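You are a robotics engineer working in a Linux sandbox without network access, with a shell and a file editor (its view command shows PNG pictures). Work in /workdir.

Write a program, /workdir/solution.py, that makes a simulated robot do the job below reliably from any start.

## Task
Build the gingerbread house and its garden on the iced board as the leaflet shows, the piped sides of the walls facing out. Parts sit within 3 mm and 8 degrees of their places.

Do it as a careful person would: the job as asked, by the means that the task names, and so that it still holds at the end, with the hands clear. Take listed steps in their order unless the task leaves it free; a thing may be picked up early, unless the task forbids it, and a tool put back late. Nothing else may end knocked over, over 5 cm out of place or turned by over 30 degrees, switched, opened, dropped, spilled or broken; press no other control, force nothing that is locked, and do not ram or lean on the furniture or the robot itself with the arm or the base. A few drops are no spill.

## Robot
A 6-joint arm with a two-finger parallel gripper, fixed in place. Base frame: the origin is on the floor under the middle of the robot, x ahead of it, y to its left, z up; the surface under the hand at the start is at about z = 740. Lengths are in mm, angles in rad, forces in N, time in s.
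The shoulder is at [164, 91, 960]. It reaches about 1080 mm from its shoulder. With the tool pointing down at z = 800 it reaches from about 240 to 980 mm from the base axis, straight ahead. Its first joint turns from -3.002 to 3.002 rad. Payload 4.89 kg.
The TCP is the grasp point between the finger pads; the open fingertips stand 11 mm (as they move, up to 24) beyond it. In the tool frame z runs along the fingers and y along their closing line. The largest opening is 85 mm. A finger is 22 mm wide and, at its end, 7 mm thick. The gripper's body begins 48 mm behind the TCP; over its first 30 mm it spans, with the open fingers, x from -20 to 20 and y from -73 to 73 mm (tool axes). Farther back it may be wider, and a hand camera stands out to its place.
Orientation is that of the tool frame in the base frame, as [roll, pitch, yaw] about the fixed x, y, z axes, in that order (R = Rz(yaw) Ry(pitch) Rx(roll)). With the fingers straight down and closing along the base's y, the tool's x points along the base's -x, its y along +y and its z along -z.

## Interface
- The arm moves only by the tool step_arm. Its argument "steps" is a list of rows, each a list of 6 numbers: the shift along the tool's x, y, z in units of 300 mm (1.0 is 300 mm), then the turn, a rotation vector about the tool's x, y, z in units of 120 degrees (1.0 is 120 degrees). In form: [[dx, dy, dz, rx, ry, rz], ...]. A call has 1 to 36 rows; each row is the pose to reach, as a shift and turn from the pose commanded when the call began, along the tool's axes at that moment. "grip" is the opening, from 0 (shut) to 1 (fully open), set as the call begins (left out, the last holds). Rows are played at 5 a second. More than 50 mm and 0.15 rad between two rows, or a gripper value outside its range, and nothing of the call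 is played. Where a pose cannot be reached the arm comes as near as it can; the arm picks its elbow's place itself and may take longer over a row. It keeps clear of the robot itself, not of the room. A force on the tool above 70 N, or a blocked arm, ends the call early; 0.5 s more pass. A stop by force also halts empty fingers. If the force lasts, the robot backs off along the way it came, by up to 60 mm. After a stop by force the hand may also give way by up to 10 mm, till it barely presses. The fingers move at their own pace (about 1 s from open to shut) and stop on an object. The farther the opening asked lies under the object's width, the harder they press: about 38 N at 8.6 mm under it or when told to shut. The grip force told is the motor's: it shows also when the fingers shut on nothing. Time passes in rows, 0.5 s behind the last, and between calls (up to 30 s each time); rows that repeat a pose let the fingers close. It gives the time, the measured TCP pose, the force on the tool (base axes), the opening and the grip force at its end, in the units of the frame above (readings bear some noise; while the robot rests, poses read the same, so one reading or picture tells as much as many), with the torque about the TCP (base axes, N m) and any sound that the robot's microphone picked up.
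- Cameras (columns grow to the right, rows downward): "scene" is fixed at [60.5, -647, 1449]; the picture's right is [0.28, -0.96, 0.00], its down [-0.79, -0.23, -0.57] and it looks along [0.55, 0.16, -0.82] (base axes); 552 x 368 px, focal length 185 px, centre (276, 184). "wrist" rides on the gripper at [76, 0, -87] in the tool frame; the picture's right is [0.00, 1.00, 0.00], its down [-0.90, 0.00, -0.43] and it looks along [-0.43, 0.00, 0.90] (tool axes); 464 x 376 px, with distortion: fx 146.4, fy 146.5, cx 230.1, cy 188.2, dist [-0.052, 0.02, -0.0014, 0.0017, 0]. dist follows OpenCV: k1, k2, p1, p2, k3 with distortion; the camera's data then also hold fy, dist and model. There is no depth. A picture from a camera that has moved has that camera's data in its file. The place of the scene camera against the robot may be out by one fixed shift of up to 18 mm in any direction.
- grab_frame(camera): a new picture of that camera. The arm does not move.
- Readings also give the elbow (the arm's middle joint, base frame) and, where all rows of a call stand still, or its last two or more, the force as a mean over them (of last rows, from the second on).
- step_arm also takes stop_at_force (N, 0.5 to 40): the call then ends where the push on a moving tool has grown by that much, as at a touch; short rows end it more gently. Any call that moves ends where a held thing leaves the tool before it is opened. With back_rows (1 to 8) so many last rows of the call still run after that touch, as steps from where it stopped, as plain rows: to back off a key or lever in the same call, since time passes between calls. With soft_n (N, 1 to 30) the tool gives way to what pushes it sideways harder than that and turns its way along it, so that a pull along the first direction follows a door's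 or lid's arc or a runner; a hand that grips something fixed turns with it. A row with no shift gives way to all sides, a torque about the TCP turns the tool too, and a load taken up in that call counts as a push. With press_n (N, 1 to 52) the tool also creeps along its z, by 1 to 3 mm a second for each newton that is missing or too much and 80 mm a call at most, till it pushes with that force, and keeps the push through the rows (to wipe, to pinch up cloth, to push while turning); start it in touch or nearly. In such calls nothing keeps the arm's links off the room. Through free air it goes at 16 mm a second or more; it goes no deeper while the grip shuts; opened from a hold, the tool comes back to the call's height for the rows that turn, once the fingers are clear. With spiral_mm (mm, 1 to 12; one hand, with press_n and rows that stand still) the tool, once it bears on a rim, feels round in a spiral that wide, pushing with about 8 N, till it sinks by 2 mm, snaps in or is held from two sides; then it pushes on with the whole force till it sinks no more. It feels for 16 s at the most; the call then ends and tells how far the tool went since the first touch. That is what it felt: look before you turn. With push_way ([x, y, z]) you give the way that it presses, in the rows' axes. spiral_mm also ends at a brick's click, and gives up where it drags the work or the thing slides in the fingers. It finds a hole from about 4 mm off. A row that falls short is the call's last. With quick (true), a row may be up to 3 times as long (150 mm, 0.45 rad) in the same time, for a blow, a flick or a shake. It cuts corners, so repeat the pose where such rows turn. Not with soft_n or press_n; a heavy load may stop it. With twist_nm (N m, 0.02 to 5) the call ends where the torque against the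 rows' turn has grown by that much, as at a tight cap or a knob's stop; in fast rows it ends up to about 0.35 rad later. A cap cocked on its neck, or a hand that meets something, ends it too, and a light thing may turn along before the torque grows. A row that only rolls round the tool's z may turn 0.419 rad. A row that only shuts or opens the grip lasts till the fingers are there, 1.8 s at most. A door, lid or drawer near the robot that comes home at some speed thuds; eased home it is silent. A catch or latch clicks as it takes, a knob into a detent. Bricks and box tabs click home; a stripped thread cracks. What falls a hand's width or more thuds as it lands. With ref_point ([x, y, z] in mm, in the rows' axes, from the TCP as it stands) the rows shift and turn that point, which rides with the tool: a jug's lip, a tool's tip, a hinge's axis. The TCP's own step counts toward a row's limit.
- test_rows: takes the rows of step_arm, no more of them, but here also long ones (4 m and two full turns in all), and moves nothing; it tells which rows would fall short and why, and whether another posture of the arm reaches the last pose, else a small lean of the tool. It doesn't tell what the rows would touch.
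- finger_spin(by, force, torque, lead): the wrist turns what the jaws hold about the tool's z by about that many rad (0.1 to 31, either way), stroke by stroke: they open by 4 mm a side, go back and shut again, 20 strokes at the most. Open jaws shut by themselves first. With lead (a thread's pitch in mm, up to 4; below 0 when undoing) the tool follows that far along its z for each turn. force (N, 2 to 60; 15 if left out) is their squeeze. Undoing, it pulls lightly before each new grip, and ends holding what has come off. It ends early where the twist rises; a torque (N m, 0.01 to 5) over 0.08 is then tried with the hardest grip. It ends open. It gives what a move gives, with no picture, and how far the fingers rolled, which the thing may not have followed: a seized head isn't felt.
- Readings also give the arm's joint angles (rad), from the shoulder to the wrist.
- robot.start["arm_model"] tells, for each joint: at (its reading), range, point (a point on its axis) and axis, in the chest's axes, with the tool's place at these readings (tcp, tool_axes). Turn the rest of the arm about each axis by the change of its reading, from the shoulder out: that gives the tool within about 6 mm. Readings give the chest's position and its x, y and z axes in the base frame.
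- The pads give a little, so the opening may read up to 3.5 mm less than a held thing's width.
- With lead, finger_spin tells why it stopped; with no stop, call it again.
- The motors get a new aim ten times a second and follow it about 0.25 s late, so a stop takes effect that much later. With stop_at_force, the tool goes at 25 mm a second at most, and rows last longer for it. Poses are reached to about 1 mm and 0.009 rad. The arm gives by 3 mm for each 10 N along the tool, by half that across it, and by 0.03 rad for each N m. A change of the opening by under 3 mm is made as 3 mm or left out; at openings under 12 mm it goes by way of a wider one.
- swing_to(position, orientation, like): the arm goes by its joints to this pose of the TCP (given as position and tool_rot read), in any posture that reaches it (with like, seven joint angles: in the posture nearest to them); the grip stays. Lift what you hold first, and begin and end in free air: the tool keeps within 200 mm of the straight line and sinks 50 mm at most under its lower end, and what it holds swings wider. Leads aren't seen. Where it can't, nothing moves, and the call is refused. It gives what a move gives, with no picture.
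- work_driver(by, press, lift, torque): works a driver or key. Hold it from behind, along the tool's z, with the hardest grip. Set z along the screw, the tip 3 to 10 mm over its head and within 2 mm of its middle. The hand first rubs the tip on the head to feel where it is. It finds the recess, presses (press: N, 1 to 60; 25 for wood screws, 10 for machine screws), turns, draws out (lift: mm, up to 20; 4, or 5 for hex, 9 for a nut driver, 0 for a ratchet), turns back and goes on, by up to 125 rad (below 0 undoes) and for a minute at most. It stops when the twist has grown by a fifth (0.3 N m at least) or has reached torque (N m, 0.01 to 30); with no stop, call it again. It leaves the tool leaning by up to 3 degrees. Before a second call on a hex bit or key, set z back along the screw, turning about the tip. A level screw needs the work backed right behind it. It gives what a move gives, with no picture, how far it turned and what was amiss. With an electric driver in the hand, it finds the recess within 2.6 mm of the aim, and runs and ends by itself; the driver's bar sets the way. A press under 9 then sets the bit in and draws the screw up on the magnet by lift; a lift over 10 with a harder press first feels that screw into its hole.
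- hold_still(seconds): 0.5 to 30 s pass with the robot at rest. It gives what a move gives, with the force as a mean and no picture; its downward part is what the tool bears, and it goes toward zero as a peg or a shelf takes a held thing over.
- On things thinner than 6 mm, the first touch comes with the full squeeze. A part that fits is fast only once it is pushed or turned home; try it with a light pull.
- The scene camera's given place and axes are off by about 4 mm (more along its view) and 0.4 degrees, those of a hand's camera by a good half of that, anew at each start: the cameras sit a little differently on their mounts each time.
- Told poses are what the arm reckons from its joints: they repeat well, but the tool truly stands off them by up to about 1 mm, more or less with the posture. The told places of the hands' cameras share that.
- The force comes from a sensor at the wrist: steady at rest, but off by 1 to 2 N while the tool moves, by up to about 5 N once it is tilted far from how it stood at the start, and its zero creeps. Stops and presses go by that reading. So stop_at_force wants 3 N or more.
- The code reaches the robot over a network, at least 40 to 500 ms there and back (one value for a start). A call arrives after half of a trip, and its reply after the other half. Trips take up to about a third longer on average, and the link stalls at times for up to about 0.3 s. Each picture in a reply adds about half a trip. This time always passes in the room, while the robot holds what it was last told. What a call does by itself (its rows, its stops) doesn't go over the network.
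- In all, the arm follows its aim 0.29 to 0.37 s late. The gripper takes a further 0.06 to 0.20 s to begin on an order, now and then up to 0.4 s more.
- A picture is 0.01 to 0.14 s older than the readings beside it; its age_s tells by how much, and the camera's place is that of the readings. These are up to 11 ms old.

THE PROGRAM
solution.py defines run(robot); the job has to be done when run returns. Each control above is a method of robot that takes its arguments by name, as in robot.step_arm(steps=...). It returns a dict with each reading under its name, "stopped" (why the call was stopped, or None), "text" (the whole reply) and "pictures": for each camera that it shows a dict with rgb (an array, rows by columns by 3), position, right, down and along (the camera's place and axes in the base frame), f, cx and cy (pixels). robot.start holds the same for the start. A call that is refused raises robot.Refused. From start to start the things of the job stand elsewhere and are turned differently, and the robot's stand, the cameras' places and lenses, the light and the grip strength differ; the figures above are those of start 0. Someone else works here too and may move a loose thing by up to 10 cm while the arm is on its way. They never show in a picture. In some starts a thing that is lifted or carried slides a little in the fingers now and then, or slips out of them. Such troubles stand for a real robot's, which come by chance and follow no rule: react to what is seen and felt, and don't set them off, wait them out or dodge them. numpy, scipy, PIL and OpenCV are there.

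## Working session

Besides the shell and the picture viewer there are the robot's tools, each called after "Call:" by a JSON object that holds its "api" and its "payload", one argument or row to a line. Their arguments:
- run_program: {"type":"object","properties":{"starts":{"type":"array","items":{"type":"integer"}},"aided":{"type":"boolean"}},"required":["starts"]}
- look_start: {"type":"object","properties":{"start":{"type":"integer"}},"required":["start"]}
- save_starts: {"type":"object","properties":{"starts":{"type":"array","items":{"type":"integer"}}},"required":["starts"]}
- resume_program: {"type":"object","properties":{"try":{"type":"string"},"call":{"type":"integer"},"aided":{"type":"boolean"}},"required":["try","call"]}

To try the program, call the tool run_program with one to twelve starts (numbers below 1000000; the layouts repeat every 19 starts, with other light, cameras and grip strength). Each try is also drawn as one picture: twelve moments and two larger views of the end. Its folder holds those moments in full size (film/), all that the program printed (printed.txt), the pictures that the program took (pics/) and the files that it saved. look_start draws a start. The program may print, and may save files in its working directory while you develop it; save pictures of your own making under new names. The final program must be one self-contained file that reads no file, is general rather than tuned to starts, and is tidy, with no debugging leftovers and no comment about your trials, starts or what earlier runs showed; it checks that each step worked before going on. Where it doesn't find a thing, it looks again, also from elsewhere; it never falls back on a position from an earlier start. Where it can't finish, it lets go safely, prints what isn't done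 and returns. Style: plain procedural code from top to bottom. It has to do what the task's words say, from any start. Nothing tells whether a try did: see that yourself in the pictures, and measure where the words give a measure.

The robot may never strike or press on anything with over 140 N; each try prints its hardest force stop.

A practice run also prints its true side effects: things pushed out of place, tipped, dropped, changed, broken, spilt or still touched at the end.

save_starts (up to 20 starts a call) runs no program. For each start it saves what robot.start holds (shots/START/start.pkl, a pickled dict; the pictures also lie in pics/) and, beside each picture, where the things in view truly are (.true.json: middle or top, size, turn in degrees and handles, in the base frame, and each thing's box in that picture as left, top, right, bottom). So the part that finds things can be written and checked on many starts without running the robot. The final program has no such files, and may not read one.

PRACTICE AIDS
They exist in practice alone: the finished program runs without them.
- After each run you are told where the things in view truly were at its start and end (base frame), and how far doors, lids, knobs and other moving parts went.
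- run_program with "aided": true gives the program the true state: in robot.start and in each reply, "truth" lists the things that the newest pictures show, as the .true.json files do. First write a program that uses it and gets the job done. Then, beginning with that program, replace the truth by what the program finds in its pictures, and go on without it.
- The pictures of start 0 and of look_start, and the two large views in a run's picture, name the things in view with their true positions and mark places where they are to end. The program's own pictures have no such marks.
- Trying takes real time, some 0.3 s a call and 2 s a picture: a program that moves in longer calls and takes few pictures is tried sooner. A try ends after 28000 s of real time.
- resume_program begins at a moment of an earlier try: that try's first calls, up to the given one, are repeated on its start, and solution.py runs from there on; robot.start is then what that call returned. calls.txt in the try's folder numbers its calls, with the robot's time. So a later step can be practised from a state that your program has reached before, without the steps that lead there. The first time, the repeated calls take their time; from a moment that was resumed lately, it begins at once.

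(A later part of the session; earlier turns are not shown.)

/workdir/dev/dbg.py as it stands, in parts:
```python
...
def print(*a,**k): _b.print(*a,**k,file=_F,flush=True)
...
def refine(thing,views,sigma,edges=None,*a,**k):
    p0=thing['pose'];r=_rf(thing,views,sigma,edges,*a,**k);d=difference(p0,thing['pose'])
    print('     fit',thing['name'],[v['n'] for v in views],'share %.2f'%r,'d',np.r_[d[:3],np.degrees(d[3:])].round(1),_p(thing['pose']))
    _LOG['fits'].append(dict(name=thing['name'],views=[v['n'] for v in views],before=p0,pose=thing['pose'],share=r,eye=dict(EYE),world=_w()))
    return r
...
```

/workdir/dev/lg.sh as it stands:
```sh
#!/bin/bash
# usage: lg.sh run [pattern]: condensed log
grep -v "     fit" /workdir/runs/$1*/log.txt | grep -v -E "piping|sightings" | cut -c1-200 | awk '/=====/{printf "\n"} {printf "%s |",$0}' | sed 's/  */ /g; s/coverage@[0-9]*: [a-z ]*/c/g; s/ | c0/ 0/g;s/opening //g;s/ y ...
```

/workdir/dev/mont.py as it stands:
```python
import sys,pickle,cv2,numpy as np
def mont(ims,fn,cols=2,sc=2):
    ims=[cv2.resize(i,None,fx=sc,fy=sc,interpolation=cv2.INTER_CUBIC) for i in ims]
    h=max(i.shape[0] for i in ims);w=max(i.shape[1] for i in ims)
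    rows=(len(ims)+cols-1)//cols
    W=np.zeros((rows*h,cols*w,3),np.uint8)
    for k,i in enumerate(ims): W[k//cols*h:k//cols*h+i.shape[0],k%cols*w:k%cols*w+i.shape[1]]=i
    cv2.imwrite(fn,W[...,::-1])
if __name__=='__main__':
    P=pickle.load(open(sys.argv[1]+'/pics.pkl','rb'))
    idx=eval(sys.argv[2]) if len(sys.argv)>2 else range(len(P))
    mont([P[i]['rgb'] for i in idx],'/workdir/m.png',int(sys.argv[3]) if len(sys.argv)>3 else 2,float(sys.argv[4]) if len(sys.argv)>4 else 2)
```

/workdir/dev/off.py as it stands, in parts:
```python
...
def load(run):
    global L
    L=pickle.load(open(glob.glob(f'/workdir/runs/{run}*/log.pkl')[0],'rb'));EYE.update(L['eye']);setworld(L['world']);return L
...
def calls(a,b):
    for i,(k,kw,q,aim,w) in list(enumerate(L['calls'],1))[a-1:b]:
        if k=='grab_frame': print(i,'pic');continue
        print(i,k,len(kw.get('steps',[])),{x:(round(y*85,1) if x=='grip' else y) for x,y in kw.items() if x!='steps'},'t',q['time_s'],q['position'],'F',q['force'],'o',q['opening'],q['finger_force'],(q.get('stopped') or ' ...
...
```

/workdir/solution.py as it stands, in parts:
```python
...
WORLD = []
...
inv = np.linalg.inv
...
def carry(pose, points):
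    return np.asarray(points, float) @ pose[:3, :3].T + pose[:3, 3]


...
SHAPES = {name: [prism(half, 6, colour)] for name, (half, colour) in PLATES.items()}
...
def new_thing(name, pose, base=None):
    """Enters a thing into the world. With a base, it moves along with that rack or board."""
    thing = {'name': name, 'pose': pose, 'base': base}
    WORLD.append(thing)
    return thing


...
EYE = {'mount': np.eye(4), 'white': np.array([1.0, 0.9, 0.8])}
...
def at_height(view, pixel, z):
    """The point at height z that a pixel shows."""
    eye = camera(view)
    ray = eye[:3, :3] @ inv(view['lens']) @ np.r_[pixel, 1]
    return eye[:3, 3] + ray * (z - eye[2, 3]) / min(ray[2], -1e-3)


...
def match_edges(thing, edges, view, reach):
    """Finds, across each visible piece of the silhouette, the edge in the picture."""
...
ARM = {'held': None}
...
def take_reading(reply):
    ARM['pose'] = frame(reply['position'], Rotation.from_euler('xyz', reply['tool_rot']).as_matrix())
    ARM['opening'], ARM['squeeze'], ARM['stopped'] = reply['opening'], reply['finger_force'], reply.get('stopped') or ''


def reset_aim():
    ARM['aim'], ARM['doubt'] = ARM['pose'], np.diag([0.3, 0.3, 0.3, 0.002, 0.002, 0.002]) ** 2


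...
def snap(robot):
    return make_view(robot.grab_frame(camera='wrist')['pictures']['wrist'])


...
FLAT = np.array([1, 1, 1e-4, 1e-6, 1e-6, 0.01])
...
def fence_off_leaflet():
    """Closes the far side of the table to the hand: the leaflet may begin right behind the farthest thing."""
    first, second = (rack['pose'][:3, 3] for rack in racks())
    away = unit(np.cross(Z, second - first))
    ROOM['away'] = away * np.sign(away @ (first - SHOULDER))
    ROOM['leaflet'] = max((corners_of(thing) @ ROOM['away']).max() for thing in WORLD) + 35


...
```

View /workdir/m.png

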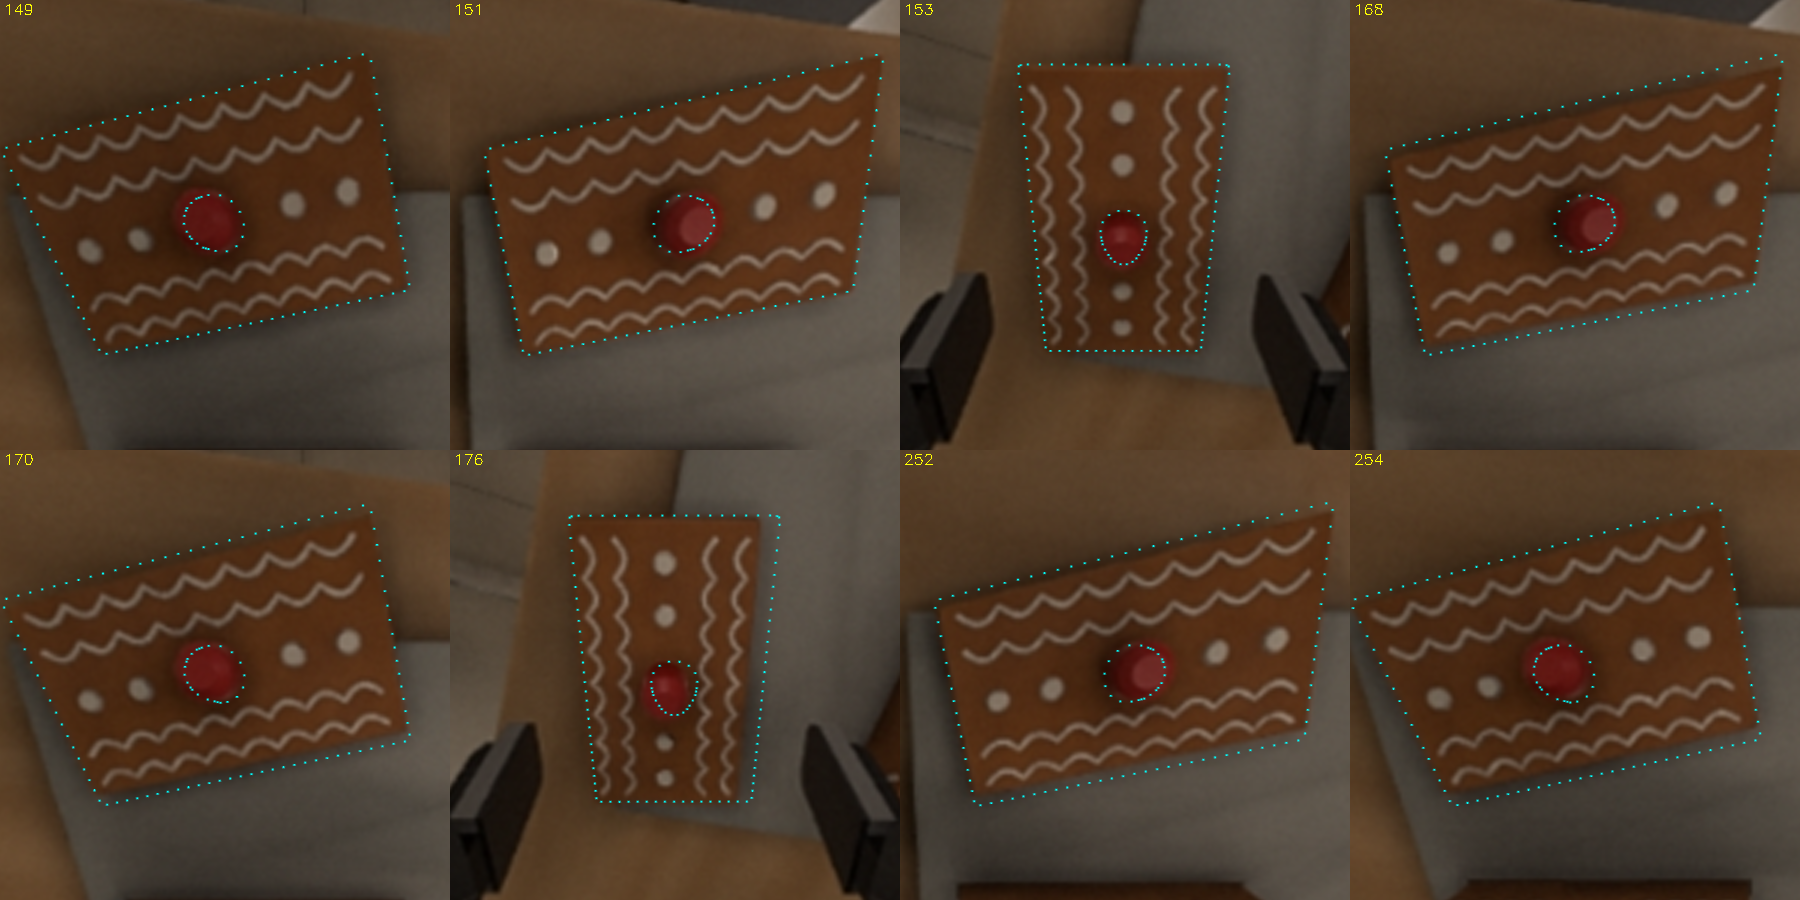

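```bash
cd /workdir && cat > dev/t_grips.py <<'E'
exec(open('dev/off.py').read())
import sys
lo,hi=float(sys.argv[1]),float(sys.argv[2])
for f in sorted(glob.glob('runs/0*/log.pkl')):
    if len(sys.argv)>3 and f<'runs/'+sys.argv[3]: continue
    L=pickle.load(open(f,'rb'));C=L['calls'];out=[];i=0
    while i<len(C):
        k,kw,q=C[i][:3]
        if k=='step_arm' and 'grip' in kw and lo<kw['grip']*85<hi and np.abs(kw['steps']).max()<1e-3:
            s='[%d] '%(i+1)
            j=i;n=0
            while j<len(C) and n<7:
                k,kw,q=C[j][:3];j+=1
                if k!='step_arm': continue
                n+=1
                s+='%s%.1f/%.1f%s '%('g%.1f>'%(kw['grip']*85) if 'grip' in kw else '',q['opening'],q['finger_force'],'!' if 'left' in (q.get('stopped') or '') else '')
            out.append(s);i=j
        i+=1
    if out: print(f[5:-8],*out,sep='\n   ')
E
python dev/t_grips.py 58 66.5 | cut -c1-150
```

```text
021_start209
   [150] g64.0>65.2/3.3 65.2/3.7 65.2/4.4 65.2/3.5 65.2/3.4 g75.0>75.2/0.1 75.2/0.1 
   [170] g64.0>65.6/3.9 65.6/3.7 65.6/3.9 65.6/3.4 65.6/3.5 g75.0>75.2/0.1 75.2/0.1 
021_start218
   [177] g64.0>64.4/25.6 65.5/3.6! g42.5>64.4/21.7 64.4/21.7 64.4/22.2 64.4/21.0 43.6/0.8! 
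022_start233
   [215] g64.0>65.7/4.0 65.7/3.6 64.0/0.1! g73.0>72.8/0.1 72.8/0.1 72.8/0.1 72.8/0.1 
   [230] g64.0>65.7/4.6 65.7/4.1 65.7/4.3 65.7/3.9 65.7/4.1 g75.0>75.2/0.0 75.2/0.1 
   [250] g64.0>65.7/3.4 65.7/4.0 65.7/3.9 65.7/3.3 65.7/3.3 g75.0>75.2/0.1 75.2/0.1 
   [502] g59.0>59.2/0.1 59.2/0.1 59.2/0.1 59.2/0.0 g27.0>27.2/0.0 27.2/0.2 g0.0>17.2/33.1 
022_start238
   [155] g64.0>70.8/1.3! g64.0>64.8/0.1 g69.0>69.5/0.1 g63.0>63.5/0.1 g69.0>69.5/0.1 g62.0>62.8/0.1 g69.0>69.5/0.0 
   [178] g64.0>64.5/0.0 g69.0>69.5/0.0 g63.0>63.2/0.0 g69.0>69.5/0.0 g62.0>62.5/0.0 g69.0>69.2/0.1 g61.0>61.2/0.1 
   [199] g64.0>64.5/0.1 g69.0>69.2/0.1 g63.0>63.2/0.0 g69.0>69.2/0.0 g62.0>62.5/0.1 g69.0>69.2/0.1 g61.0>61.2/0.1 
   [220] g64.0>64.5/0.0 g69.0>69.2/0.1 g63.0>63.2/0.0 g69.0>69.2/0.1 g62.0>62.5/0.1 g69.0>69.2/0.1 g61.0>61.2/0.0 
   [241] g64.0>64.5/0.0 g69.0>69.2/0.2 g63.0>63.2/0.1 g69.0>69.2/0.1 g62.0>62.5/0.0 g69.0>69.2/0.0 g61.0>61.2/0.0 
   [507] g59.0>58.8/0.0 58.8/0.1 58.8/0.1 58.8/0.1 g59.0>58.8/0.1 58.8/0.1 g48.0>49.2/3.4 
   [522] g59.0>59.5/0.1 59.5/0.1 59.5/0.0 59.5/0.1 g27.0>26.8/0.1 26.8/0.0 g0.0>17.5/44.1 
022_start239
   [160] g64.0>65.6/3.4 65.6/4.3 65.6/3.2 65.6/3.7 65.6/3.5 g75.0>75.3/0.1 75.3/0.1 
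   [183] g64.0>65.9/3.2 65.9/3.2 65.9/2.5 65.9/3.1 65.9/3.5 g75.0>75.6/0.1 75.6/0.1 
   [431] g59.0>59.1/0.1 59.1/0.0 59.1/0.0 59.1/0.1 g27.0>27.3/0.1 27.3/0.1 g0.0>17.6/29.4 
022_start244
   [146] g64.0>65.5/2.9 g69.0>69.6/0.0 g63.0>65.1/5.4 65.1/5.3 65.1/5.2 65.1/5.5 65.1/5.8 
   [167] g64.0>65.5/4.6 65.5/4.3 65.5/4.6 65.5/4.5 65.1/4.3 g75.0>75.2/0.0 75.2/0.1 
```

```bash
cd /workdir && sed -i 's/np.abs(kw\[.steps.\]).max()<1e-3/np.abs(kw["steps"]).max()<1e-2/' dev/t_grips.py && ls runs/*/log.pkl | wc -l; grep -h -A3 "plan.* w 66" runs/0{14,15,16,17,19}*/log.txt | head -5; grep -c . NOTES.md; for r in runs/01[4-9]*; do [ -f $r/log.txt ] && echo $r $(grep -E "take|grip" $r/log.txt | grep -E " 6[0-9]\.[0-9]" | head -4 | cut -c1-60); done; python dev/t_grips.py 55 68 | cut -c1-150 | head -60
```

```text
40
31
runs/015_start13
runs/015_start15
runs/015_start3
runs/015_start7
runs/015_start8
runs/015_start9
runs/016_start12
runs/016_start8
runs/017_start8
runs/018_start18
runs/019_start190 gripped roof 60.0 [ 0.2 -0.06 -1.53 -0. -0. -0. ] [0.
runs/019_start191 gripped roof 60.1 [-0.01 0.16 -1.73 -0. 0. 0. ] [-0.
runs/019_start192 gripped roof 60.3 [-0.09 0.15 -1.93 -0.01 -0. -0. ] [0.5
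runs/019_start193
runs/019_start194 gripped roof 62.1 [ 0.14 -0.01 -1.03 -0. -0. -0. ] [-0.
runs/019_start195
runs/019_start196 gripped roof 64.4 [ 0.25 -0.22 -0.43 -0. 0. -0. ] [-0. gripped roof 62.9 [-0.38 -0.19 -0.93 0. -0. -0. ] [-0.
runs/019_start197
runs/019_start199
runs/019_start200 gripped roof 60.5 [ 0.11 -0.44 -1.83 -0. 0. -0. ] [0.7
runs/019_start201 gripped roof 63.2 [ 0.17 0.39 -1.03 0. 0. -0. ] [-0. gripped roof 62.8 [ 0. 0.26 -0.93 -0. -0. 0. ] [-0.
runs/019_start203 gripped roof 62.6 [-0.41 0.07 -0.43 -0. -0. 0. ] [ 0. gripped roof 64.4 [-0.29 0.23 -0.53 0. 0. 0. ] [ 0.
021_start209
   [150] g64.0>65.2/3.3 65.2/3.7 65.2/4.4 65.2/3.5 65.2/3.4 g75.0>75.2/0.1 75.2/0.1 
   [170] g64.0>65.6/3.9 65.6/3.7 65.6/3.9 65.6/3.4 65.6/3.5 g75.0>75.2/0.1 75.2/0.1 
021_start218
   [177] g64.0>64.4/25.6 65.5/3.6! g42.5>64.4/21.7 64.4/21.7 64.4/22.2 64.4/21.0 43.6/0.8! 
022_start233
   [215] g64.0>65.7/4.0 65.7/3.6 64.0/0.1! g73.0>72.8/0.1 72.8/0.1 72.8/0.1 72.8/0.1 
   [230] g64.0>65.7/4.6 65.7/4.1 65.7/4.3 65.7/3.9 65.7/4.1 g75.0>75.2/0.0 75.2/0.1 
   [250] g64.0>65.7/3.4 65.7/4.0 65.7/3.9 65.7/3.3 65.7/3.3 g75.0>75.2/0.1 75.2/0.1 
   [502] g59.0>59.2/0.1 59.2/0.1 59.2/0.1 59.2/0.0 g27.0>27.2/0.0 27.2/0.2 g0.0>17.2/33.1 
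022_start238
   [155] g64.0>70.8/1.3! g64.0>64.8/0.1 g69.0>69.5/0.1 g63.0>63.5/0.1 g69.0>69.5/0.1 g62.0>62.8/0.1 g69.0>69.5/0.0 
   [163] g61.0>61.5/0.0 g69.0>69.5/0.0 g75.0>75.5/0.2 75.5/0.0 75.5/0.1 75.5/0.1 75.5/0.0 
   [178] g64.0>64.5/0.0 g69.0>69.5/0.0 g63.0>63.2/0.0 g69.0>69.5/0.0 g62.0>62.5/0.0 g69.0>69.2/0.1 g61.0>61.2/0.1 
   [199] g64.0>64.5/0.1 g69.0>69.2/0.1 g63.0>63.2/0.0 g69.0>69.2/0.0 g62.0>62.5/0.1 g69.0>69.2/0.1 g61.0>61.2/0.1 
   [220] g64.0>64.5/0.0 g69.0>69.2/0.1 g63.0>63.2/0.0 g69.0>69.2/0.1 g62.0>62.5/0.1 g69.0>69.2/0.1 g61.0>61.2/0.0 
   [241] g64.0>64.5/0.0 g69.0>69.2/0.2 g63.0>63.2/0.1 g69.0>69.2/0.1 g62.0>62.5/0.0 g69.0>69.2/0.0 g61.0>61.2/0.0 
   [507] g59.0>58.8/0.0 58.8/0.1 58.8/0.1 58.8/0.1 g59.0>58.8/0.1 58.8/0.1 g48.0>49.2/3.4 
   [522] g59.0>59.5/0.1 59.5/0.1 59.5/0.0 59.5/0.1 g27.0>26.8/0.1 26.8/0.0 g0.0>17.5/44.1 
022_start239
   [160] g64.0>65.6/3.4 65.6/4.3 65.6/3.2 65.6/3.7 65.6/3.5 g75.0>75.3/0.1 75.3/0.1 
   [183] g64.0>65.9/3.2 65.9/3.2 65.9/2.5 65.9/3.1 65.9/3.5 g75.0>75.6/0.1 75.6/0.1 
   [431] g59.0>59.1/0.1 59.1/0.0 59.1/0.0 59.1/0.1 g27.0>27.3/0.1 27.3/0.1 g0.0>17.6/29.4 
022_start244
   [146] g64.0>65.5/2.9 g69.0>69.6/0.0 g63.0>65.1/5.4 65.1/5.3 65.1/5.2 65.1/5.5 65.1/5.8 
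   [167] g64.0>65.5/4.6 65.5/4.3 65.5/4.6 65.5/4.5 65.1/4.3 g75.0>75.2/0.0 75.2/0.1 grep: runs/014*/log.txt: No such file or directory
```

```bash
cd /workdir && cat dev/x1.py dev/x2.py | head -80; ls runs/017_start8 runs/018_start18; cat runs/017_start8/printed.txt | head -40;  cat runs/018_start18/printed.txt | head -40
```

```text
def run(robot):
    take_reading(robot.start, anew=True)
    board, views = find_board(robot)
    racks = [find_rack(robot, name, board, views) for name in RACK_SLOTS]
    n = []
    for name, count in (('roof', 2), ('lollipop', 2), ('chimney', 1)):
        found = find_loose(robot, name, count, views)
        print('FOUND', name, [_p(t['pose']) for t in found]); n.append(len(found))
    print(' ' * 160); print(n)
def run(robot):
    take_reading(robot.start, anew=True)
    board, views = find_board(robot)
    for name in RACK_SLOTS:
        find_rack(robot, name, board, views)
    for name, count in (('roof', 1), ('chimney', 1)):
        find_loose(robot, name, count, views)
    def rep(s):
        r=robot.hold_still(seconds=1.0); print('X',s,r['opening'],r['finger_force'])
    for name,wide,asks in (('wall',15,(7,6.2,5.6,5,4,6.2,2,6.2,0,6.2,5.6)),('fence',15,(5.5,4.5,3.5,5.5)),('chimney',31,(21.5,21,20.5,20,21.5)),('roof',27,(17.5,17,16.5,16,17.5))):
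        t=[t for t in WORLD if t['name']==name][0];locate(robot,t)
        tool=[h[1] for h in (holds(t) if name!='roof' else [(0,t['pose']@hold(a,0,(0,0,7.5))) for a in (0,np.pi)]) if reachable(h[1])][0]
        travel(robot,raised(tool,40),grip=wide/85);move(robot,tool,step=10)
        for o in asks:
            set_fingers(robot,o);print('X',name,o,'first',ARM['opening'],_LOG['calls'][-1][2]['finger_force'],end=' ');rep('')
            set_fingers(robot,wide)
        move(robot,raised(tool,40))
runs/017_start8:
calls.txt
film
film.png
log.pkl
log.txt
pics
printed.txt
solution.py

runs/018_start18:
calls.txt
film
film.png
log.pkl
log.txt
pics
printed.txt
solution.py
B at 75.6 0.1 [0.5, -0.6, 0.0]
B 64.0 25.5 [0.1, -0.5, 2.9]
B up 63.6 24.8 [0.2, -0.1, -0.5]
B down 63.6 24.8 [-0.3, 0.4, 2.1]
calls 28 real 37 cpu 1
tip 12 11.7 24.4 [-1.3  0.2  0.5] model 23.99075444722007
calls 85 real 162 cpu 14
```

```bash
cd /workdir && grep -E "^(X|B|A|C) " runs/016_start8/log.txt runs/017_start8/log.txt runs/018_start18/log.txt | cut -d: -f2 | cut -c1-110 | head -70; python - <<'E'
exec(open('dev/off.py').read())
for r in ('019_start190','019_start196','019_start201','019_start203','019_start194'):
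    L=pickle.load(open(f'runs/{r}/log.pkl','rb'));C=L['calls']
    for i,c in enumerate(C):
        if c[0]=='step_arm' and 'grip' in c[1] and 55<c[2]['opening']<67:
            print(r,i+1,[('%.1f>'%(d[1]['grip']*85) if 'grip' in d[1] else '')+'%.1f/%.1f'%(d[2]['opening'],d[2]['finger_force']) for d in C[i-1:i+6] if d[0]=='step_arm'])
E
```

```text
A 21 21.6 0.1 [0.5, -0.8, -0.1]
A 17.5 17.6 0.5 [0.5, -0.7, 0.0]
A up 17.6 1.0 [-0.2, 0.8, -0.5]
A down 17.6 0.8 [0.5, 0.4, -0.5]
B at 75.6 0.1 [0.5, -0.6, 0.0]
B 64.0 25.5 [0.1, -0.5, 2.9]
B up 63.6 24.8 [0.2, -0.1, -0.5]
B down 63.6 24.8 [-0.3, 0.4, 2.1]
019_start190 135 ['75.2/0.0', '0.0>56.8/32.6', '75.0>75.2/0.0', '75.2/0.1', '75.2/0.1']
019_start190 149 ['75.2/0.1', '0.0>60.0/30.6', '75.0>75.2/0.0', '75.2/0.0', '75.2/0.0']
019_start196 134 ['74.7/0.1', '0.0>64.4/23.7', '64.4/24.0', '64.4/24.2', '64.4/23.6']
019_start196 150 ['75.1/0.0', '0.0>62.9/21.2', '62.9/20.6', '62.9/20.6', '62.9/21.0']
019_start201 135 ['75.1/0.1', '0.0>63.2/26.0', '63.2/24.2', '63.2/24.3', '63.2/24.4']
019_start201 151 ['75.1/0.0', '0.0>62.8/25.0', '62.4/24.7', '62.4/24.1', '62.8/24.1']
019_start203 134 ['75.2/0.0', '0.0>62.6/22.5', '62.6/22.2', '62.6/22.1', '62.6/22.4']
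019_start203 150 ['74.9/0.1', '0.0>64.4/25.3', '64.4/25.1', '64.4/25.1', '64.4/25.0']
019_start194 135 ['75.5/0.0', '0.0>62.1/21.1', '62.1/21.2', '62.1/19.8', '62.1/20.8']
```

```bash
cd /workdir && dev/lg.sh 022_start238 "" 2200 | tail -n +13 | grep -E "roof"; python -c "
exec(open('dev/off.py').read()); load('022_start238'); calls(268,283); calls(606,624)" | cut -c1-170
```

```text
===== roof 601 0.68 | plan 14.2 w18| take@611: 16.5 force 7.2 | sink@616: -0.5 xy [0.1 0.1] 0.66 | plan 12.9 w18| take@628: 16.8 force 7.0 | sink@633: -0.7 xy [ 0.2 -0.2] 0.65 | plan 12.9 w18| take@645: 17.2 force 6.5 | sink@650: -0.9 xy [-0. -0.3] 0.66 | plan 12.9 w18| ! 660 stopped in row 3: the held thing left the tool; the commanded pose is [] | take@665: 16.0 force 7.0 | sink@670: -1.2 xy [ 0. -0.2] 0.63 | plan 13.2 w18| ! 682 stopped in row 3: the held thing left the tool; the commanded pose is [] | ! 685 stopped in row 3: the held thing left the tool; the commanded pose is [] | take@688: 14.8 force 6.3 | sink@693: 0.6 xy [0. 0.2] | confirm@699: unconf-roof 0.58 0.50 0.57 0.59 0.04 | examine@707: roof None None cpu 10 0.72 0.59 0.65 0.63 0.49 | examine@719: roof None None cpu 12 0.52 0.36 0.39 0.38 0.62 0.60 | examine@731: roof None None cpu 15 0.64 0.65 0.62 0.53 0.48 | examine@739: roof None None cpu 10 0.64 0.58 0.63 0.59 0.47 | examine@751: roof None None cpu 12 0.14 0.23 0.21 0.15 | examine@763: roof None None cpu 7 0.09 0.20 0.19 0.20 | examine@779: roof None None cpu 5 | seek@787: seek-roof-NONE cpu 69 | build@787: FAIL-roof cpu 84 |
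===== roof 787 0.71 0.71 | examine@792: roof (644.5,-49.6,754.0 -114.9/0.0) None | plan 13.5 w18| ! 796 stopped in row 3: the held thing left the tool; the commanded pose is [] | take@801: 16.0 force 6.2 | sink@806: -0.2 xy [0.1 0.2] 0.64 | build@812: done [0.7 1.8] 0.54 0.56 0.63 0.63 0.64 0.64 | c1.00 0.75 0.70 0.58 0.59 | disturbed@820: none |
===== roof 820 0.66 0.68 0.64 0.64 0.51 | examine@832: roof None None cpu 13 0.55 0.75 0.68 0.68 0.39 | examine@844: roof None None cpu 13 0.57 0.57 0.50 0.60 0.55 | examine@852: roof None None cpu 11 0.53 0.63 0.47 0.63 0.64 | examine@864: roof None None cpu 12 0.20 0.17 0.19 | examine@873: roof None None cpu 9 0.18 0.22 0.22 0.22 0.16 | examine@886: roof None None cpu 8 0.12 0.21 0.13 0.23 | examine@895: roof None None cpu 5 0.13 0.21 0.21 0.17 | examine@912: roof None None cpu 8 | seek@920: seek-roof-NONE cpu 89 | build@920: FAIL-roof cpu 89 0.40 0.42 0.53 0.50 0.53 0.51 | c1.00 0.80 0.74 0.62 0.58 | disturbed@928: none cpu 4 |Not in place: roof, ridge, chimney |EVENTS miss-roof miss-roof miss-roof miss-roof miss-roof FAIL-roof det-snow det-loll miss-loll det-loll amiss[6] unconf-roof seek-roof-NONE FAIL-roof seek-roof-NONE FAIL-roof |
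268 pic
269 step_arm 10 {'stop_at_force': 5} t 580.8 [150.7, -578.8, 788.1] F [0.0, 0.1, 0.9] o 27.2 0.1 
270 step_arm 3 {'grip': 16.0} t 583.3 [150.6, -578.8, 788.1] F [0.2, 0.0, 1.0] o 19.2 0.1 
271 step_arm 3 {'grip': 21.0} t 584.9 [150.6, -578.8, 788.1] F [0.1, 0.3, 0.9] o 20.8 0.0 
272 step_arm 3 {'grip': 15.0} t 586.5 [150.6, -578.8, 788.1] F [0.1, -0.1, 0.8] o 16.8 5.7 
273 step_arm 3 {} t 587.9 [150.8, -578.6, 804.2] F [0.2, -0.4, -0.2] o 16.8 6.2 
274 step_arm 19 {} t 592.6 [607.6, -569.0, 879.2] F [0.9, 0.9, 0.5] o 16.8 6.5 
275 pic
276 step_arm 2 {} t 594.1 [607.7, -570.0, 877.3] F [1.2, 0.8, 0.9] o 16.8 5.9 
277 step_arm 17 {'stop_at_force': 4} t 598.3 [607.9, -570.4, 857.3] F [1.7, -0.4, 2.9] o 16.8 6.0 
278 step_arm 3 {'grip': 27.0} t 600.1 [608.1, -570.3, 856.2] F [0.8, 0.8, 0.8] o 27.2 0.1 
279 step_arm 3 {} t 601.5 [614.8, -577.9, 895.4] F [0.6, 0.6, 0.3] o 27.2 0.1 
280 step_arm 14 {} t 605.1 [572.7, -647.2, 896.9] F [0.9, 0.8, 0.7] o 27.2 0.1 
281 pic
282 step_arm 5 {} t 607.2 [503.7, -561.4, 897.4] F [0.7, -0.1, 0.9] o 27.2 0.1 
283 pic
606 step_arm 36 {'grip': 27.0} t 1228.8 [608.2, -584.0, 892.2] F [0.5, 0.5, 1.1] o 26.8 0.1 
607 pic
608 step_arm 11 {'stop_at_force': 5} t 1232.1 [607.2, -570.6, 854.5] F [0.9, 0.3, 1.5] o 26.8 0.0 
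609 step_arm 3 {'grip': 16.0} t 1233.7 [607.2, -570.6, 854.6] F [0.8, 0.4, 1.6] o 16.8 2.1 
610 step_arm 3 {'grip': 21.0} t 1235.3 [607.2, -570.6, 854.6] F [0.9, 0.4, 1.5] o 21.5 0.1 
611 step_arm 3 {'grip': 15.0} t 1236.9 [607.1, -570.6, 854.6] F [0.6, 0.4, 1.8] o 16.5 7.2 
612 step_arm 3 {} t 1238.3 [607.1, -570.9, 870.8] F [0.7, 0.6, 0.2] o 16.5 6.8 
613 step_arm 30 {} t 1245.2 [551.4, -492.0, 880.8] F [-0.4, 0.7, 1.4] o 16.5 6.6 
614 pic
615 step_arm 2 {} t 1246.8 [551.4, -492.0, 878.8] F [0.1, 0.8, 1.6] o 16.5 6.8 
616 step_arm 17 {'stop_at_force': 4} t 1251.0 [551.4, -491.6, 858.2] F [-0.3, 0.9, 1.8] o 16.5 6.4 
617 step_arm 3 {'grip': 27.0} t 1252.8 [551.4, -491.6, 858.2] F [0.0, 0.7, 2.0] o 27.2 0.1 
618 step_arm 3 {} t 1254.2 [554.2, -478.2, 895.3] F [-0.4, 0.6, 1.2] o 27.2 0.1 
619 step_arm 13 {} t 1257.9 [583.2, -415.6, 897.4] F [0.6, -0.2, 1.2] o 27.2 0.0 
620 pic
621 step_arm 5 {} t 1260.0 [652.0, -501.4, 897.1] F [0.1, 0.6, 1.5] o 27.2 0.0 
622 pic
623 step_arm 14 {'grip': 27.0} t 1264.5 [536.2, -482.1, 891.3] F [0.5, 0.1, 1.6] o 27.2 0.0 
624 pic
```

```bash
cd /workdir && grep -n "^15[2-6]\b" runs/022_start238/calls.txt | cut -c1-200; head -5 runs/022_start238/calls.txt | cut -c1-200; cat > dev/x4.py <<'E'
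import numpy as np,cv2
def run(robot):
    t=[robot.start['time_s']]
    def g(o,n=3):
        r=robot.step_arm(steps=[[0]*6]*n,grip=o/85)
        print('g%.1f>%.1f/%.1f%s(%.1fs)'%(o,r['opening'],r['finger_force'],'!' if r['stopped'] else '',r['time_s']-t[0]),end=' ');t[0]=r['time_s']
    def w():
        p=robot.grab_frame(camera='wrist')['pictures']['wrist'];im=p['rgb'].astype(float)
        a=np.log(im[165:185,:,0]+4).mean(0)-np.log(im[165:185,:,1]+4).mean(0)
        b=im[165:185,:,1].mean(0);d=np.abs(np.gradient(b))
        print('| px',np.round(b[170:196]).astype(int)[::2],np.round(b[268:294]).astype(int)[::2])
    w()
    for seq in ((69,66,75),(68,65,75),(68,65,75),(67.5,64.5,75),(67,64,75),(69,66,63,75)):
        for o in seq: g(o)
        print()
    w()
E
cp dev/x4.py solution.py
```

```text
152:152 344.9 s step_arm
153:153 345.0 s grab_frame
154:154 348.1 s step_arm
155:155 350.1 s step_arm
156:156 351.5 s step_arm
1 4.7 s step_arm
2 4.8 s grab_frame
3 8.8 s step_arm
4 8.9 s grab_frame
5 11.8 s step_arm
```

Call:
{"api": "resume_program", "payload": {
  "try": "022_start238",
  "call": 154,
  "aided": true
}}

```text
start 238: the program ran to its end; ended at 378 s after 21 calls; force stops 0; side effects: none; picture: runs/024_start238/film.png
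truly, at the start (base frame, mm): iced board middle [618.0, -501.0, 750.0], turned 129.0 degrees; biscuit door middle [658.0, -249.0, 769.0], turned -134.0 degrees; ridge biscuit middle [218.0, -630.0, 762.0], turned -129.0 degrees; biscuit chimney middle [750.0, -57.0, 771.0], turned 59.0 degrees; iced snowman middle [354.0, -540.0, 775.0], turned -129.0 degrees; biscuit wall middle [806.0, -176.0, 777.0], turned -134.0 degrees; doorway gable middle [845.0, -221.0, 789.0], turned -134.0 degrees; roof biscuit middle [646.0, -49.0, 764.0], turned -114.0 degrees; forked tree half middle [752.0, -318.0, 779.0], turned -134.0 degrees; pointed tree half middle [708.0, -277.0, 784.0], turned -134.0 degrees; biscuit fence middle [773.0, -130.0, 763.0], turned -134.0 degrees; biscuit wall middle [300.0, -696.0, 777.0], turned -129.0 degrees; window gable middle [350.0, -729.0, 789.0], turned -129.0 degrees; roof biscuit middle [145.0, -576.0, 764.0], turned -117.0 degrees; forked tree half middle [435.0, -624.0, 779.0], turned -129.0 degrees; pointed tree half middle [388.0, -586.0, 784.0], turned -129.0 degrees
truly, at the end (base frame, mm): iced board middle [618.0, -501.0, 750.0], turned 129.0 degrees; ridge biscuit middle [218.0, -630.0, 762.0], turned -129.0 degrees; biscuit chimney middle [750.0, -57.0, 771.0], turned 59.0 degrees; iced snowman middle [354.0, -540.0, 775.0], turned -129.0 degrees; biscuit wall middle [603.0, -562.0, 783.0], turned 39.0 degrees; doorway gable middle [609.0, -507.0, 805.0], turned 129.0 degrees; roof biscuit middle [646.0, -49.0, 764.0], turned -114.0 degrees; forked tree half middle [752.0, -318.0, 779.0], turned -134.0 degrees; pointed tree half middle [708.0, -277.0, 784.0], turned -134.0 degrees; biscuit fence middle [773.0, -130.0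, 763.0], turned -134.0 degrees; biscuit wall middle [555.0, -502.0, 783.0], turned -141.0 degrees; window gable middle [548.0, -557.0, 805.0], turned -52.0 degrees; roof biscuit middle [145.0, -576.0, 764.0], turned -117.0 degrees; forked tree half middle [435.0, -624.0, 779.0], turned -129.0 degrees; pointed tree half middle [388.0, -586.0, 784.0], turned -129.0 degrees; gingerbread man middle [314.0, -591.0, 778.0], turned -129.0 degrees
| px [68 60 56 55 54 52 49 45 42 40 43 55 70] [69 57 50 54 64 69 74 78 81 82 83 83 83]
g69.0>69.5/0.1(1.8s) g66.0>66.5/0.1(1.5s) g75.0>75.5/0.1(1.5s) 
g68.0>68.5/0.1(1.7s) g65.0>66.0/1.0(1.5s) g75.0>75.5/0.2(1.6s) 
g68.0>68.8/0.0(1.6s) g65.0>66.0/0.7(1.4s) g75.0>74.8/0.0(1.8s) 
g67.5>68.0/0.0(1.6s) g64.5>65.5/1.3!(1.8s) g75.0>75.5/0.0(1.7s) 
g67.0>67.5/0.0(1.6s) g64.0>64.5/0.1(1.4s) g75.0>75.5/0.1(1.6s) 
g69.0>69.5/0.0(1.6s) g66.0>66.5/0.2(1.4s) g63.0>63.5/0.0(1.4s) g75.0>75.5/0.2(1.6s) 
| px [67 59 57 56 56 53 51 48 44 39 40 43 54] [61 51 53 62 68 72 77 80 82 83 83 83 83]
```

```bash
cd /workdir && cat > dev/x4.py <<'E'
import numpy as np,cv2
def run(robot):
    t=[robot.start['time_s']]
    def g(o,n=3,say=True,rows=None):
        r=robot.step_arm(steps=rows or [[0]*6]*n,grip=o/85)
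        if say: print('%.1f>%.1f/%.1f%s(%.1f)'%(o,r['opening'],r['finger_force'],'!' if r['stopped'] else '',r['time_s']-t[0]),end=' ')
        t[0]=r['time_s'];return r
    robot.step_arm(steps=[[0,0,-2/300,0,0,0]]*3)
    for wide,o,n in ((69,65,8),(75,65,8),(75,64.5,5),(75,64,5)):
        print('\nfrom',wide,end=': ')
        for k in range(n):
            g(wide,say=False);r=g(o)
            if r['stopped'] or r['finger_force']<0.4: break
    g(75)
E
cp dev/x4.py solution.py
```

```text
(no output)
```

Call:
{"api": "resume_program", "payload": {
  "try": "022_start238",
  "call": 154,
  "aided": true
}}

```text
start 238: the program ran to its end; ended at 372 s after 14 calls; force stops 0; side effects: none; picture: runs/025_start238/film.png
truly, at the start (base frame, mm): iced board middle [618.0, -501.0, 750.0], turned 129.0 degrees; biscuit door middle [658.0, -249.0, 769.0], turned -134.0 degrees; ridge biscuit middle [218.0, -630.0, 762.0], turned -129.0 degrees; biscuit chimney middle [750.0, -57.0, 771.0], turned 59.0 degrees; iced snowman middle [354.0, -540.0, 775.0], turned -129.0 degrees; biscuit wall middle [806.0, -176.0, 777.0], turned -134.0 degrees; doorway gable middle [845.0, -221.0, 789.0], turned -134.0 degrees; roof biscuit middle [646.0, -49.0, 764.0], turned -114.0 degrees; forked tree half middle [752.0, -318.0, 779.0], turned -134.0 degrees; pointed tree half middle [708.0, -277.0, 784.0], turned -134.0 degrees; biscuit fence middle [773.0, -130.0, 763.0], turned -134.0 degrees; biscuit wall middle [300.0, -696.0, 777.0], turned -129.0 degrees; window gable middle [350.0, -729.0, 789.0], turned -129.0 degrees; roof biscuit middle [145.0, -576.0, 764.0], turned -117.0 degrees; forked tree half middle [435.0, -624.0, 779.0], turned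 -129.0 degrees; pointed tree half middle [388.0, -586.0, 784.0], turned -129.0 degrees
truly, at the end (base frame, mm): iced board middle [618.0, -501.0, 750.0], turned 129.0 degrees; ridge biscuit middle [218.0, -630.0, 762.0], turned -129.0 degrees; biscuit chimney middle [750.0, -57.0, 771.0], turned 59.0 degrees; iced snowman middle [354.0, -540.0, 775.0], turned -129.0 degrees; biscuit wall middle [603.0, -562.0, 783.0], turned 39.0 degrees; doorway gable middle [609.0, -507.0, 805.0], turned 129.0 degrees; roof biscuit middle [646.0, -49.0, 764.0], turned -114.0 degrees; forked tree half middle [752.0, -318.0, 779.0], turned -134.0 degrees; pointed tree half middle [708.0, -277.0, 784.0], turned -134.0 degrees; biscuit fence middle [773.0, -130.0, 763.0], turned -134.0 degrees; biscuit wall middle [555.0, -502.0, 783.0], turned -141.0 degrees; window gable middle [548.0, -557.0, 805.0], turned -52.0 degrees; roof biscuit middle [145.0, -576.0, 764.0], turned -117.0 degrees; forked tree half middle [435.0, -624.0, 779.0], turned -129.0 degrees; pointed tree half middle [388.0, -586.0, 784.0], turned -129.0 degrees; gingerbread man middle [314.0, -591.0, 778.0], turned -129.0 degrees

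from 69: 65.0>65.5/0.9(1.6) 65.0>65.5/0.3(1.7) 
from 75: 65.0>65.5/0.0(1.6) 
from 75: 64.5>64.8/0.0(1.6) 
from 75: 64.0>64.0/0.5(1.8) 64.0>64.0/0.0(1.8) 75.0>74.8/0.0(1.9)
```

```bash
cd /workdir && cat > dev/x4.py <<'E'
import numpy as np,cv2
def run(robot):
    t=[robot.start['time_s']];s=[1]
    def g(o,n=3,say=True,rows=None):
        r=robot.step_arm(steps=rows or [[0]*6]*n,grip=o/85)
        if say: print('%.0f>%.1f/%.1f%s(%.1f)'%(o,r['opening'],r['finger_force'],'!' if r['stopped'] else '',r['time_s']-t[0]),end=' ')
        t[0]=r['time_s'];return r
    robot.step_arm(steps=[[0,0,-20/300,0,0,0],[0,0,-40/300,0,0,0]])
    for o in list(range(80,19,-4))+[16,16,64,64]:
        g(85,say=False);s[0]*=-1
        g(o,rows=[[0,0,s[0]*2/300,0,0,0]])
    print()
    for k in range(12):
        g(75,say=False);g(64,1)
    print()
    for k in range(8):
        g(27,say=False);g(16,3)
E
cp dev/x4.py solution.py
```

```text
(no output)
```

Call:
{"api": "resume_program", "payload": {
  "try": "022_start238",
  "call": 154
}}

```text
start 238: the program ran to its end; ended at 487 s after 81 calls; force stops 0; side effects: none; picture: runs/026_start238/film.png
truly, at the start (base frame, mm): iced board middle [618.0, -501.0, 750.0], turned 129.0 degrees; biscuit door middle [658.0, -249.0, 769.0], turned -134.0 degrees; ridge biscuit middle [218.0, -630.0, 762.0], turned -129.0 degrees; biscuit chimney middle [750.0, -57.0, 771.0], turned 59.0 degrees; iced snowman middle [354.0, -540.0, 775.0], turned -129.0 degrees; biscuit wall middle [806.0, -176.0, 777.0], turned -134.0 degrees; doorway gable middle [845.0, -221.0, 789.0], turned -134.0 degrees; roof biscuit middle [646.0, -49.0, 764.0], turned -114.0 degrees; forked tree half middle [752.0, -318.0, 779.0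], turned -134.0 degrees; pointed tree half middle [708.0, -277.0, 784.0], turned -134.0 degrees; biscuit fence middle [773.0, -130.0, 763.0], turned -134.0 degrees; biscuit wall middle [300.0, -696.0, 777.0], turned -129.0 degrees; window gable middle [350.0, -729.0, 789.0], turned -129.0 degrees; roof biscuit middle [145.0, -576.0, 764.0], turned -117.0 degrees; forked tree half middle [435.0, -624.0, 779.0], turned -129.0 degrees; pointed tree half middle [388.0, -586.0, 784.0], turned -129.0 degrees
truly, at the end (base frame, mm): iced board middle [618.0, -501.0, 750.0], turned 129.0 degrees; ridge biscuit middle [218.0, -630.0, 762.0], turned -129.0 degrees; biscuit chimney middle [750.0, -57.0, 771.0], turned 59.0 degrees; iced snowman middle [354.0, -540.0, 775.0], turned -129.0 degrees; biscuit wall middle [603.0, -562.0, 783.0], turned 39.0 degrees; doorway gable middle [609.0, -507.0, 805.0], turned 129.0 degrees; roof biscuit middle [646.0, -49.0, 764.0], turned -114.0 degrees; forked tree half middle [752.0, -318.0, 779.0], turned -134.0 degrees; pointed tree half middle [708.0, -277.0, 784.0], turned -134.0 degrees; biscuit fence middle [773.0, -130.0, 763.0], turned -134.0 degrees; biscuit wall middle [555.0, -502.0, 783.0], turned -141.0 degrees; window gable middle [548.0, -557.0, 805.0], turned -52.0 degrees; roof biscuit middle [145.0, -576.0, 764.0], turned -117.0 degrees; forked tree half middle [435.0, -624.0, 779.0], turned -129.0 degrees; pointed tree half middle [388.0, -586.0, 784.0], turned -129.0 degrees; gingerbread man middle [314.0, -591.0, 778.0], turned -129.0 degrees
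80>80.5/0.1(1.7) 76>76.5/0.1(1.7) 72>72.5/0.0(1.7) 68>68.5/0.0(1.7) 64>64.5/0.0(1.7) 60>60.5/0.1(1.7) 56>56.5/0.0(1.7) 52>52.5/0.0(1.7) 48>48.5/0.0(1.7) 44>44.0/0.0(1.6) 40>40.8/0.0(1.7) 36>36.5/0.1(1.6) 32>32.0/0.1(1.7) 28>27.5/0.0(1.7) 24>24.0/0.1(1.7) 20>19.5/0.0(1.7) 16>16.5/0.1(1.7) 16>16.5/0.1(1.7) 64>64.0/0.0(1.7) 64>64.0/0.1(1.7) 
64>64.0/0.1(1.2) 64>64.0/0.1(1.2) 64>64.0/0.0(1.4) 64>64.0/0.1(1.2) 64>64.0/0.0(1.4) 64>64.0/0.0(1.2) 64>64.0/0.1(1.4) 64>64.0/0.1(1.2) 64>64.0/0.0(1.4) 64>64.0/0.0(1.3) 64>64.0/0.1(1.2) 64>64.0/0.1(1.2) 
16>16.0/0.0(1.6) 16>16.0/0.0(1.8) 16>16.0/0.0(1.8) 16>16.0/0.0(1.8) 16>16.0/0.0(1.6) 16>16.0/0.0(1.7) 16>16.0/0.0(1.6) 16>16.0/0.0(1.8)
```

```bash
cd /workdir && for r in runs/02[12]*; do echo $r $(grep -E "take@" $r/log.txt | sed 's/.*opening //; s/ force /\//' | tr '\n' ' ' | cut -c1-330); done; python - <<'E'
import pickle,glob,numpy as np
for f in sorted(glob.glob('runs/02[12]*/log.pkl')):
    C=pickle.load(open(f,'rb'))['calls']
    d=[(c[2]['time_s']-b[2]['time_s']) for b,c in zip(C,C[1:]) if c[0]=='step_arm' and b[0]=='step_arm' and 'grip' in c[1] and len(c[1]['steps'])==3 and 'time_s' in b[2]]
    print(f,np.round(np.percentile(d,[0,25,50,75,100]),2) if d else '')
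    for i,c in enumerate(C):
        if c[0]=='step_arm' and 'grip' in c[1] and 12<c[1]['grip']*85<21.5 and abs(c[1]['grip']*85-15)>.01 and len(c[1]['steps'])==3: print('    ',i+1,'%.1f>%.1f/%.1f %s'%(c[1]['grip']*85,c[2]['opening'],c[2]['finger_force'],'!' if c[2]['stopped'] else ''),end='')
    print()
E
```

```text
runs/021_start209 5.2/27.0 5.2/27.4 4.8/27.8 4.8/27.7 5.6/27.8 65.2/3.7 65.6/3.7 5.2/27.8 21.6/3.2 4.4/27.5 5.2/27.4 4.4/27.7 4.8/27.0 4.8/27.8 5.2/28.3 4.8/27.4 16.8/29.9 17.2/30.2 5.6/29.2 4.8/28.2
runs/021_start218 5.8/25.2 5.8/25.0 5.0/25.4 4.7/25.1 5.8/25.5 17.3/6.9 5.0/25.6 5.0/25.6 4.7/24.5 4.7/24.4 4.7/25.3 5.0/25.4 4.7/24.3 17.6/27.1 17.6/26.9 16.9/27.2 5.8/25.6 5.0/26.5
runs/022_start231
runs/022_start233 5.2/30.1 4.8/30.1 4.8/30.0 4.8/30.2 4.8/30.4 4.3/30.3 4.3/30.6 4.8/30.1 65.7/4.0 65.7/4.6 65.7/3.4 5.2/30.0 21.6/3.8 4.3/30.9 4.8/30.8 4.8/30.6 4.8/30.5 5.2/31.0 4.8/30.4 4.3/30.3 5.2/30.6 17.6/32.8 17.2/32.5 take@503: miss-loll 17.2/33.1 4.8/30.5 5.2/31.4 5.2/31.4 5.2/31.7
runs/022_start234
runs/022_start235 5.5/24.7 5.5/25.0 4.8/25.0 5.1/25.3 5.5/25.4
runs/022_start238 4.5/40.1 4.8/40.5 3.5/40.2 4.5/41.9 4.5/40.4 take@166: miss-roof take@187: miss-roof take@208: miss-roof take@229: miss-roof take@250: miss-roof 16.8/5.7 4.0/40.1 3.5/39.8 4.5/40.9 4.5/40.5 3.5/40.6 3.5/39.7 3.5/40.2 4.0/40.0 4.5/41.1 17.5/43.6 take@508: miss-loll 49.2/3.4 17.5/44.1 4.8/41.8
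runs/022_start239 5.7/26.7 5.1/26.2 4.9/26.7 4.3/27.1 5.1/26.6 65.6/3.4 65.9/3.2 5.1/27.1 21.6/4.3 5.1/27.0 5.1/26.7 5.1/26.3 4.9/25.7 4.9/26.8 5.1/26.8 4.9/26.5 17.6/28.6 17.3/28.6 17.3/29.1 take@432: miss-loll 17.6/29.4 17.6/28.7 16.7/28.9 5.7/27.9 5.7/27.7
runs/022_start241
runs/022_start244 5.2/33.4 5.2/33.4 4.5/32.9 4.5/33.6 4.9/33.1 65.1/5.4 65.5/4.6 4.9/33.4 21.7/5.4 4.9/33.4 3.8/33.1 4.9/33.8 4.9/32.9 4.9/33.7 4.9/33.2 3.8/32.6 17.1/35.9 17.5/36.2 4.9/33.6 4.9/33.8
runs/021_start209/log.pkl [1.7 1.7 1.9 1.9 2.7]
     212 20.0>21.6/3.9 
runs/021_start218/log.pkl [1.4  1.7  1.8  1.88 3.1 ]

runs/022_start231/log.pkl 

runs/022_start233/log.pkl [1.5 1.7 1.8 1.9 2.2]
     290 20.0>21.6/3.8      605 14.2>14.0/0.1 
runs/022_start234/log.pkl 

runs/022_start235/log.pkl [1.6  1.63 1.8  1.8  1.9 ]

runs/022_start238/log.pkl [1.4 1.6 1.6 1.8 2.5]
     270 16.0>19.2/0.1      271 21.0>20.8/0.0      609 16.0>16.8/2.1      610 21.0>21.5/0.1      626 16.0>17.2/2.9      627 21.0>20.8/0.1      643 16.0>17.2/2.3      644 21.0>20.8/0.0      660 16.0>16.8/0.9 !     661 16.0>16.5/1.4      662 21.0>21.2/0.1      664 21.0>20.8/0.1      665 14.0>16.0/7.0      680 16.0>16.5/0.0      681 21.0>21.2/0.0      684 21.0>21.2/0.0      685 14.0>20.5/0.4 !     686 14.0>15.2/3.0      687 21.0>20.8/0.0      688 13.0>14.8/6.3      796 16.0>16.8/0.5 !     797 16.0>16.0/0.5      798 21.0>21.2/0.0      800 21.0>20.8/0.1      801 14.0>16.0/6.2 
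runs/022_start239/log.pkl [1.5 1.7 1.9 1.9 2.8]
     225 20.0>21.6/4.3 
runs/022_start241/log.pkl 

runs/022_start244/log.pkl [1.3  1.7  1.7  1.77 2.  ]
     205 20.0>21.7/5.4 
```

```bash
cd /workdir && cat > dev/mkres.py <<'E'
"""usage: mkres.py RUN CALL extra.py : solution.py for a resume, with the world as it was at the first picture after CALL"""
import sys,glob,pickle,base64,numpy as np
L=pickle.load(open(glob.glob(f'/workdir/runs/{sys.argv[1]}*/log.pkl')[0],'rb'));n=int(sys.argv[2])
w=[c[4] for c in L['calls'][:n] if c[4]][-1]
blob=base64.b64encode(pickle.dumps((w,L['eye'],L['calls'][n][3]))).decode()
src=''.join(open(f).read() for f in sorted(glob.glob('/workdir/dev/src/[a-z]_*.py')))
src+=f'''
import pickle,base64
def named(n): return [t for t in WORLD if t['name']==n]
def restore(robot):
    w,eye,aim=pickle.loads(base64.b64decode("{blob}"));EYE.update(eye);WORLD.clear()
    for e in w: new_thing(e[0],e[1])
    for t,e in zip(WORLD,w): t['base']=e[2] and named(e[2])[0]
    fence_off_leaflet();take_reading(robot.start);reset_aim()
    return named('board')[0]
'''
src+=open(sys.argv[3]).read()
if len(sys.argv)>4: src+=open('/workdir/dev/dbg.py').read()
open('/workdir/solution.py','w').write(src)
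E
cat > dev/x5.py <<'E'
def width_of(robot,roof):
    v=snap(robot);e=SHAPES['roof'][0]['edges'];e=e[abs(abs(e[:,1])-33)<.01]
    refine(roof,[v],FLAT*2,e,(5,5))
    pts,tg,nr,wt,_=match_edges(roof,e,v,5)
    ys=np.array([carry(inv(roof['pose']),at_height(v,t,carry(roof['pose'],p)[2]))[1] for p,t in zip(pts,tg)])
    return np.median(ys[ys>0])-np.median(ys[ys<0])
def g(robot,o,say=True):
    t=ARM.get('t',0);r=robot.step_arm(steps=[[0]*6]*3,grip=o/85);take_reading(r);ARM['t']=r['time_s']
    if say: print('%.1f>%.1f/%.1f%s'%(o,r['opening'],r['finger_force'],'!' if r['stopped'] else ''),end=' ')
    return r
def run(robot):
    restore(robot);roof=min(named('roof'),key=lambda t:t['pose'][0,3])
    w0=width_of(robot,roof);w=66;print('w0 %.2f'%w0)
    for under in (0,0,0.4,0.4,0.8,0.8,0.8,1.2,1.2,1.2,1.6,1.6,2,2):
        g(robot,w-under);r=robot.hold_still(seconds=2);print('%.1f/%.1f'%(r['opening'],r['finger_force']),end=' ')
        g(robot,75,False);w=width_of(robot,roof)-w0+66;print('u',under,'w %.2f'%w)
E
python dev/mkres.py 022_start238 154 dev/x5.py
```

```text
(no output)
```

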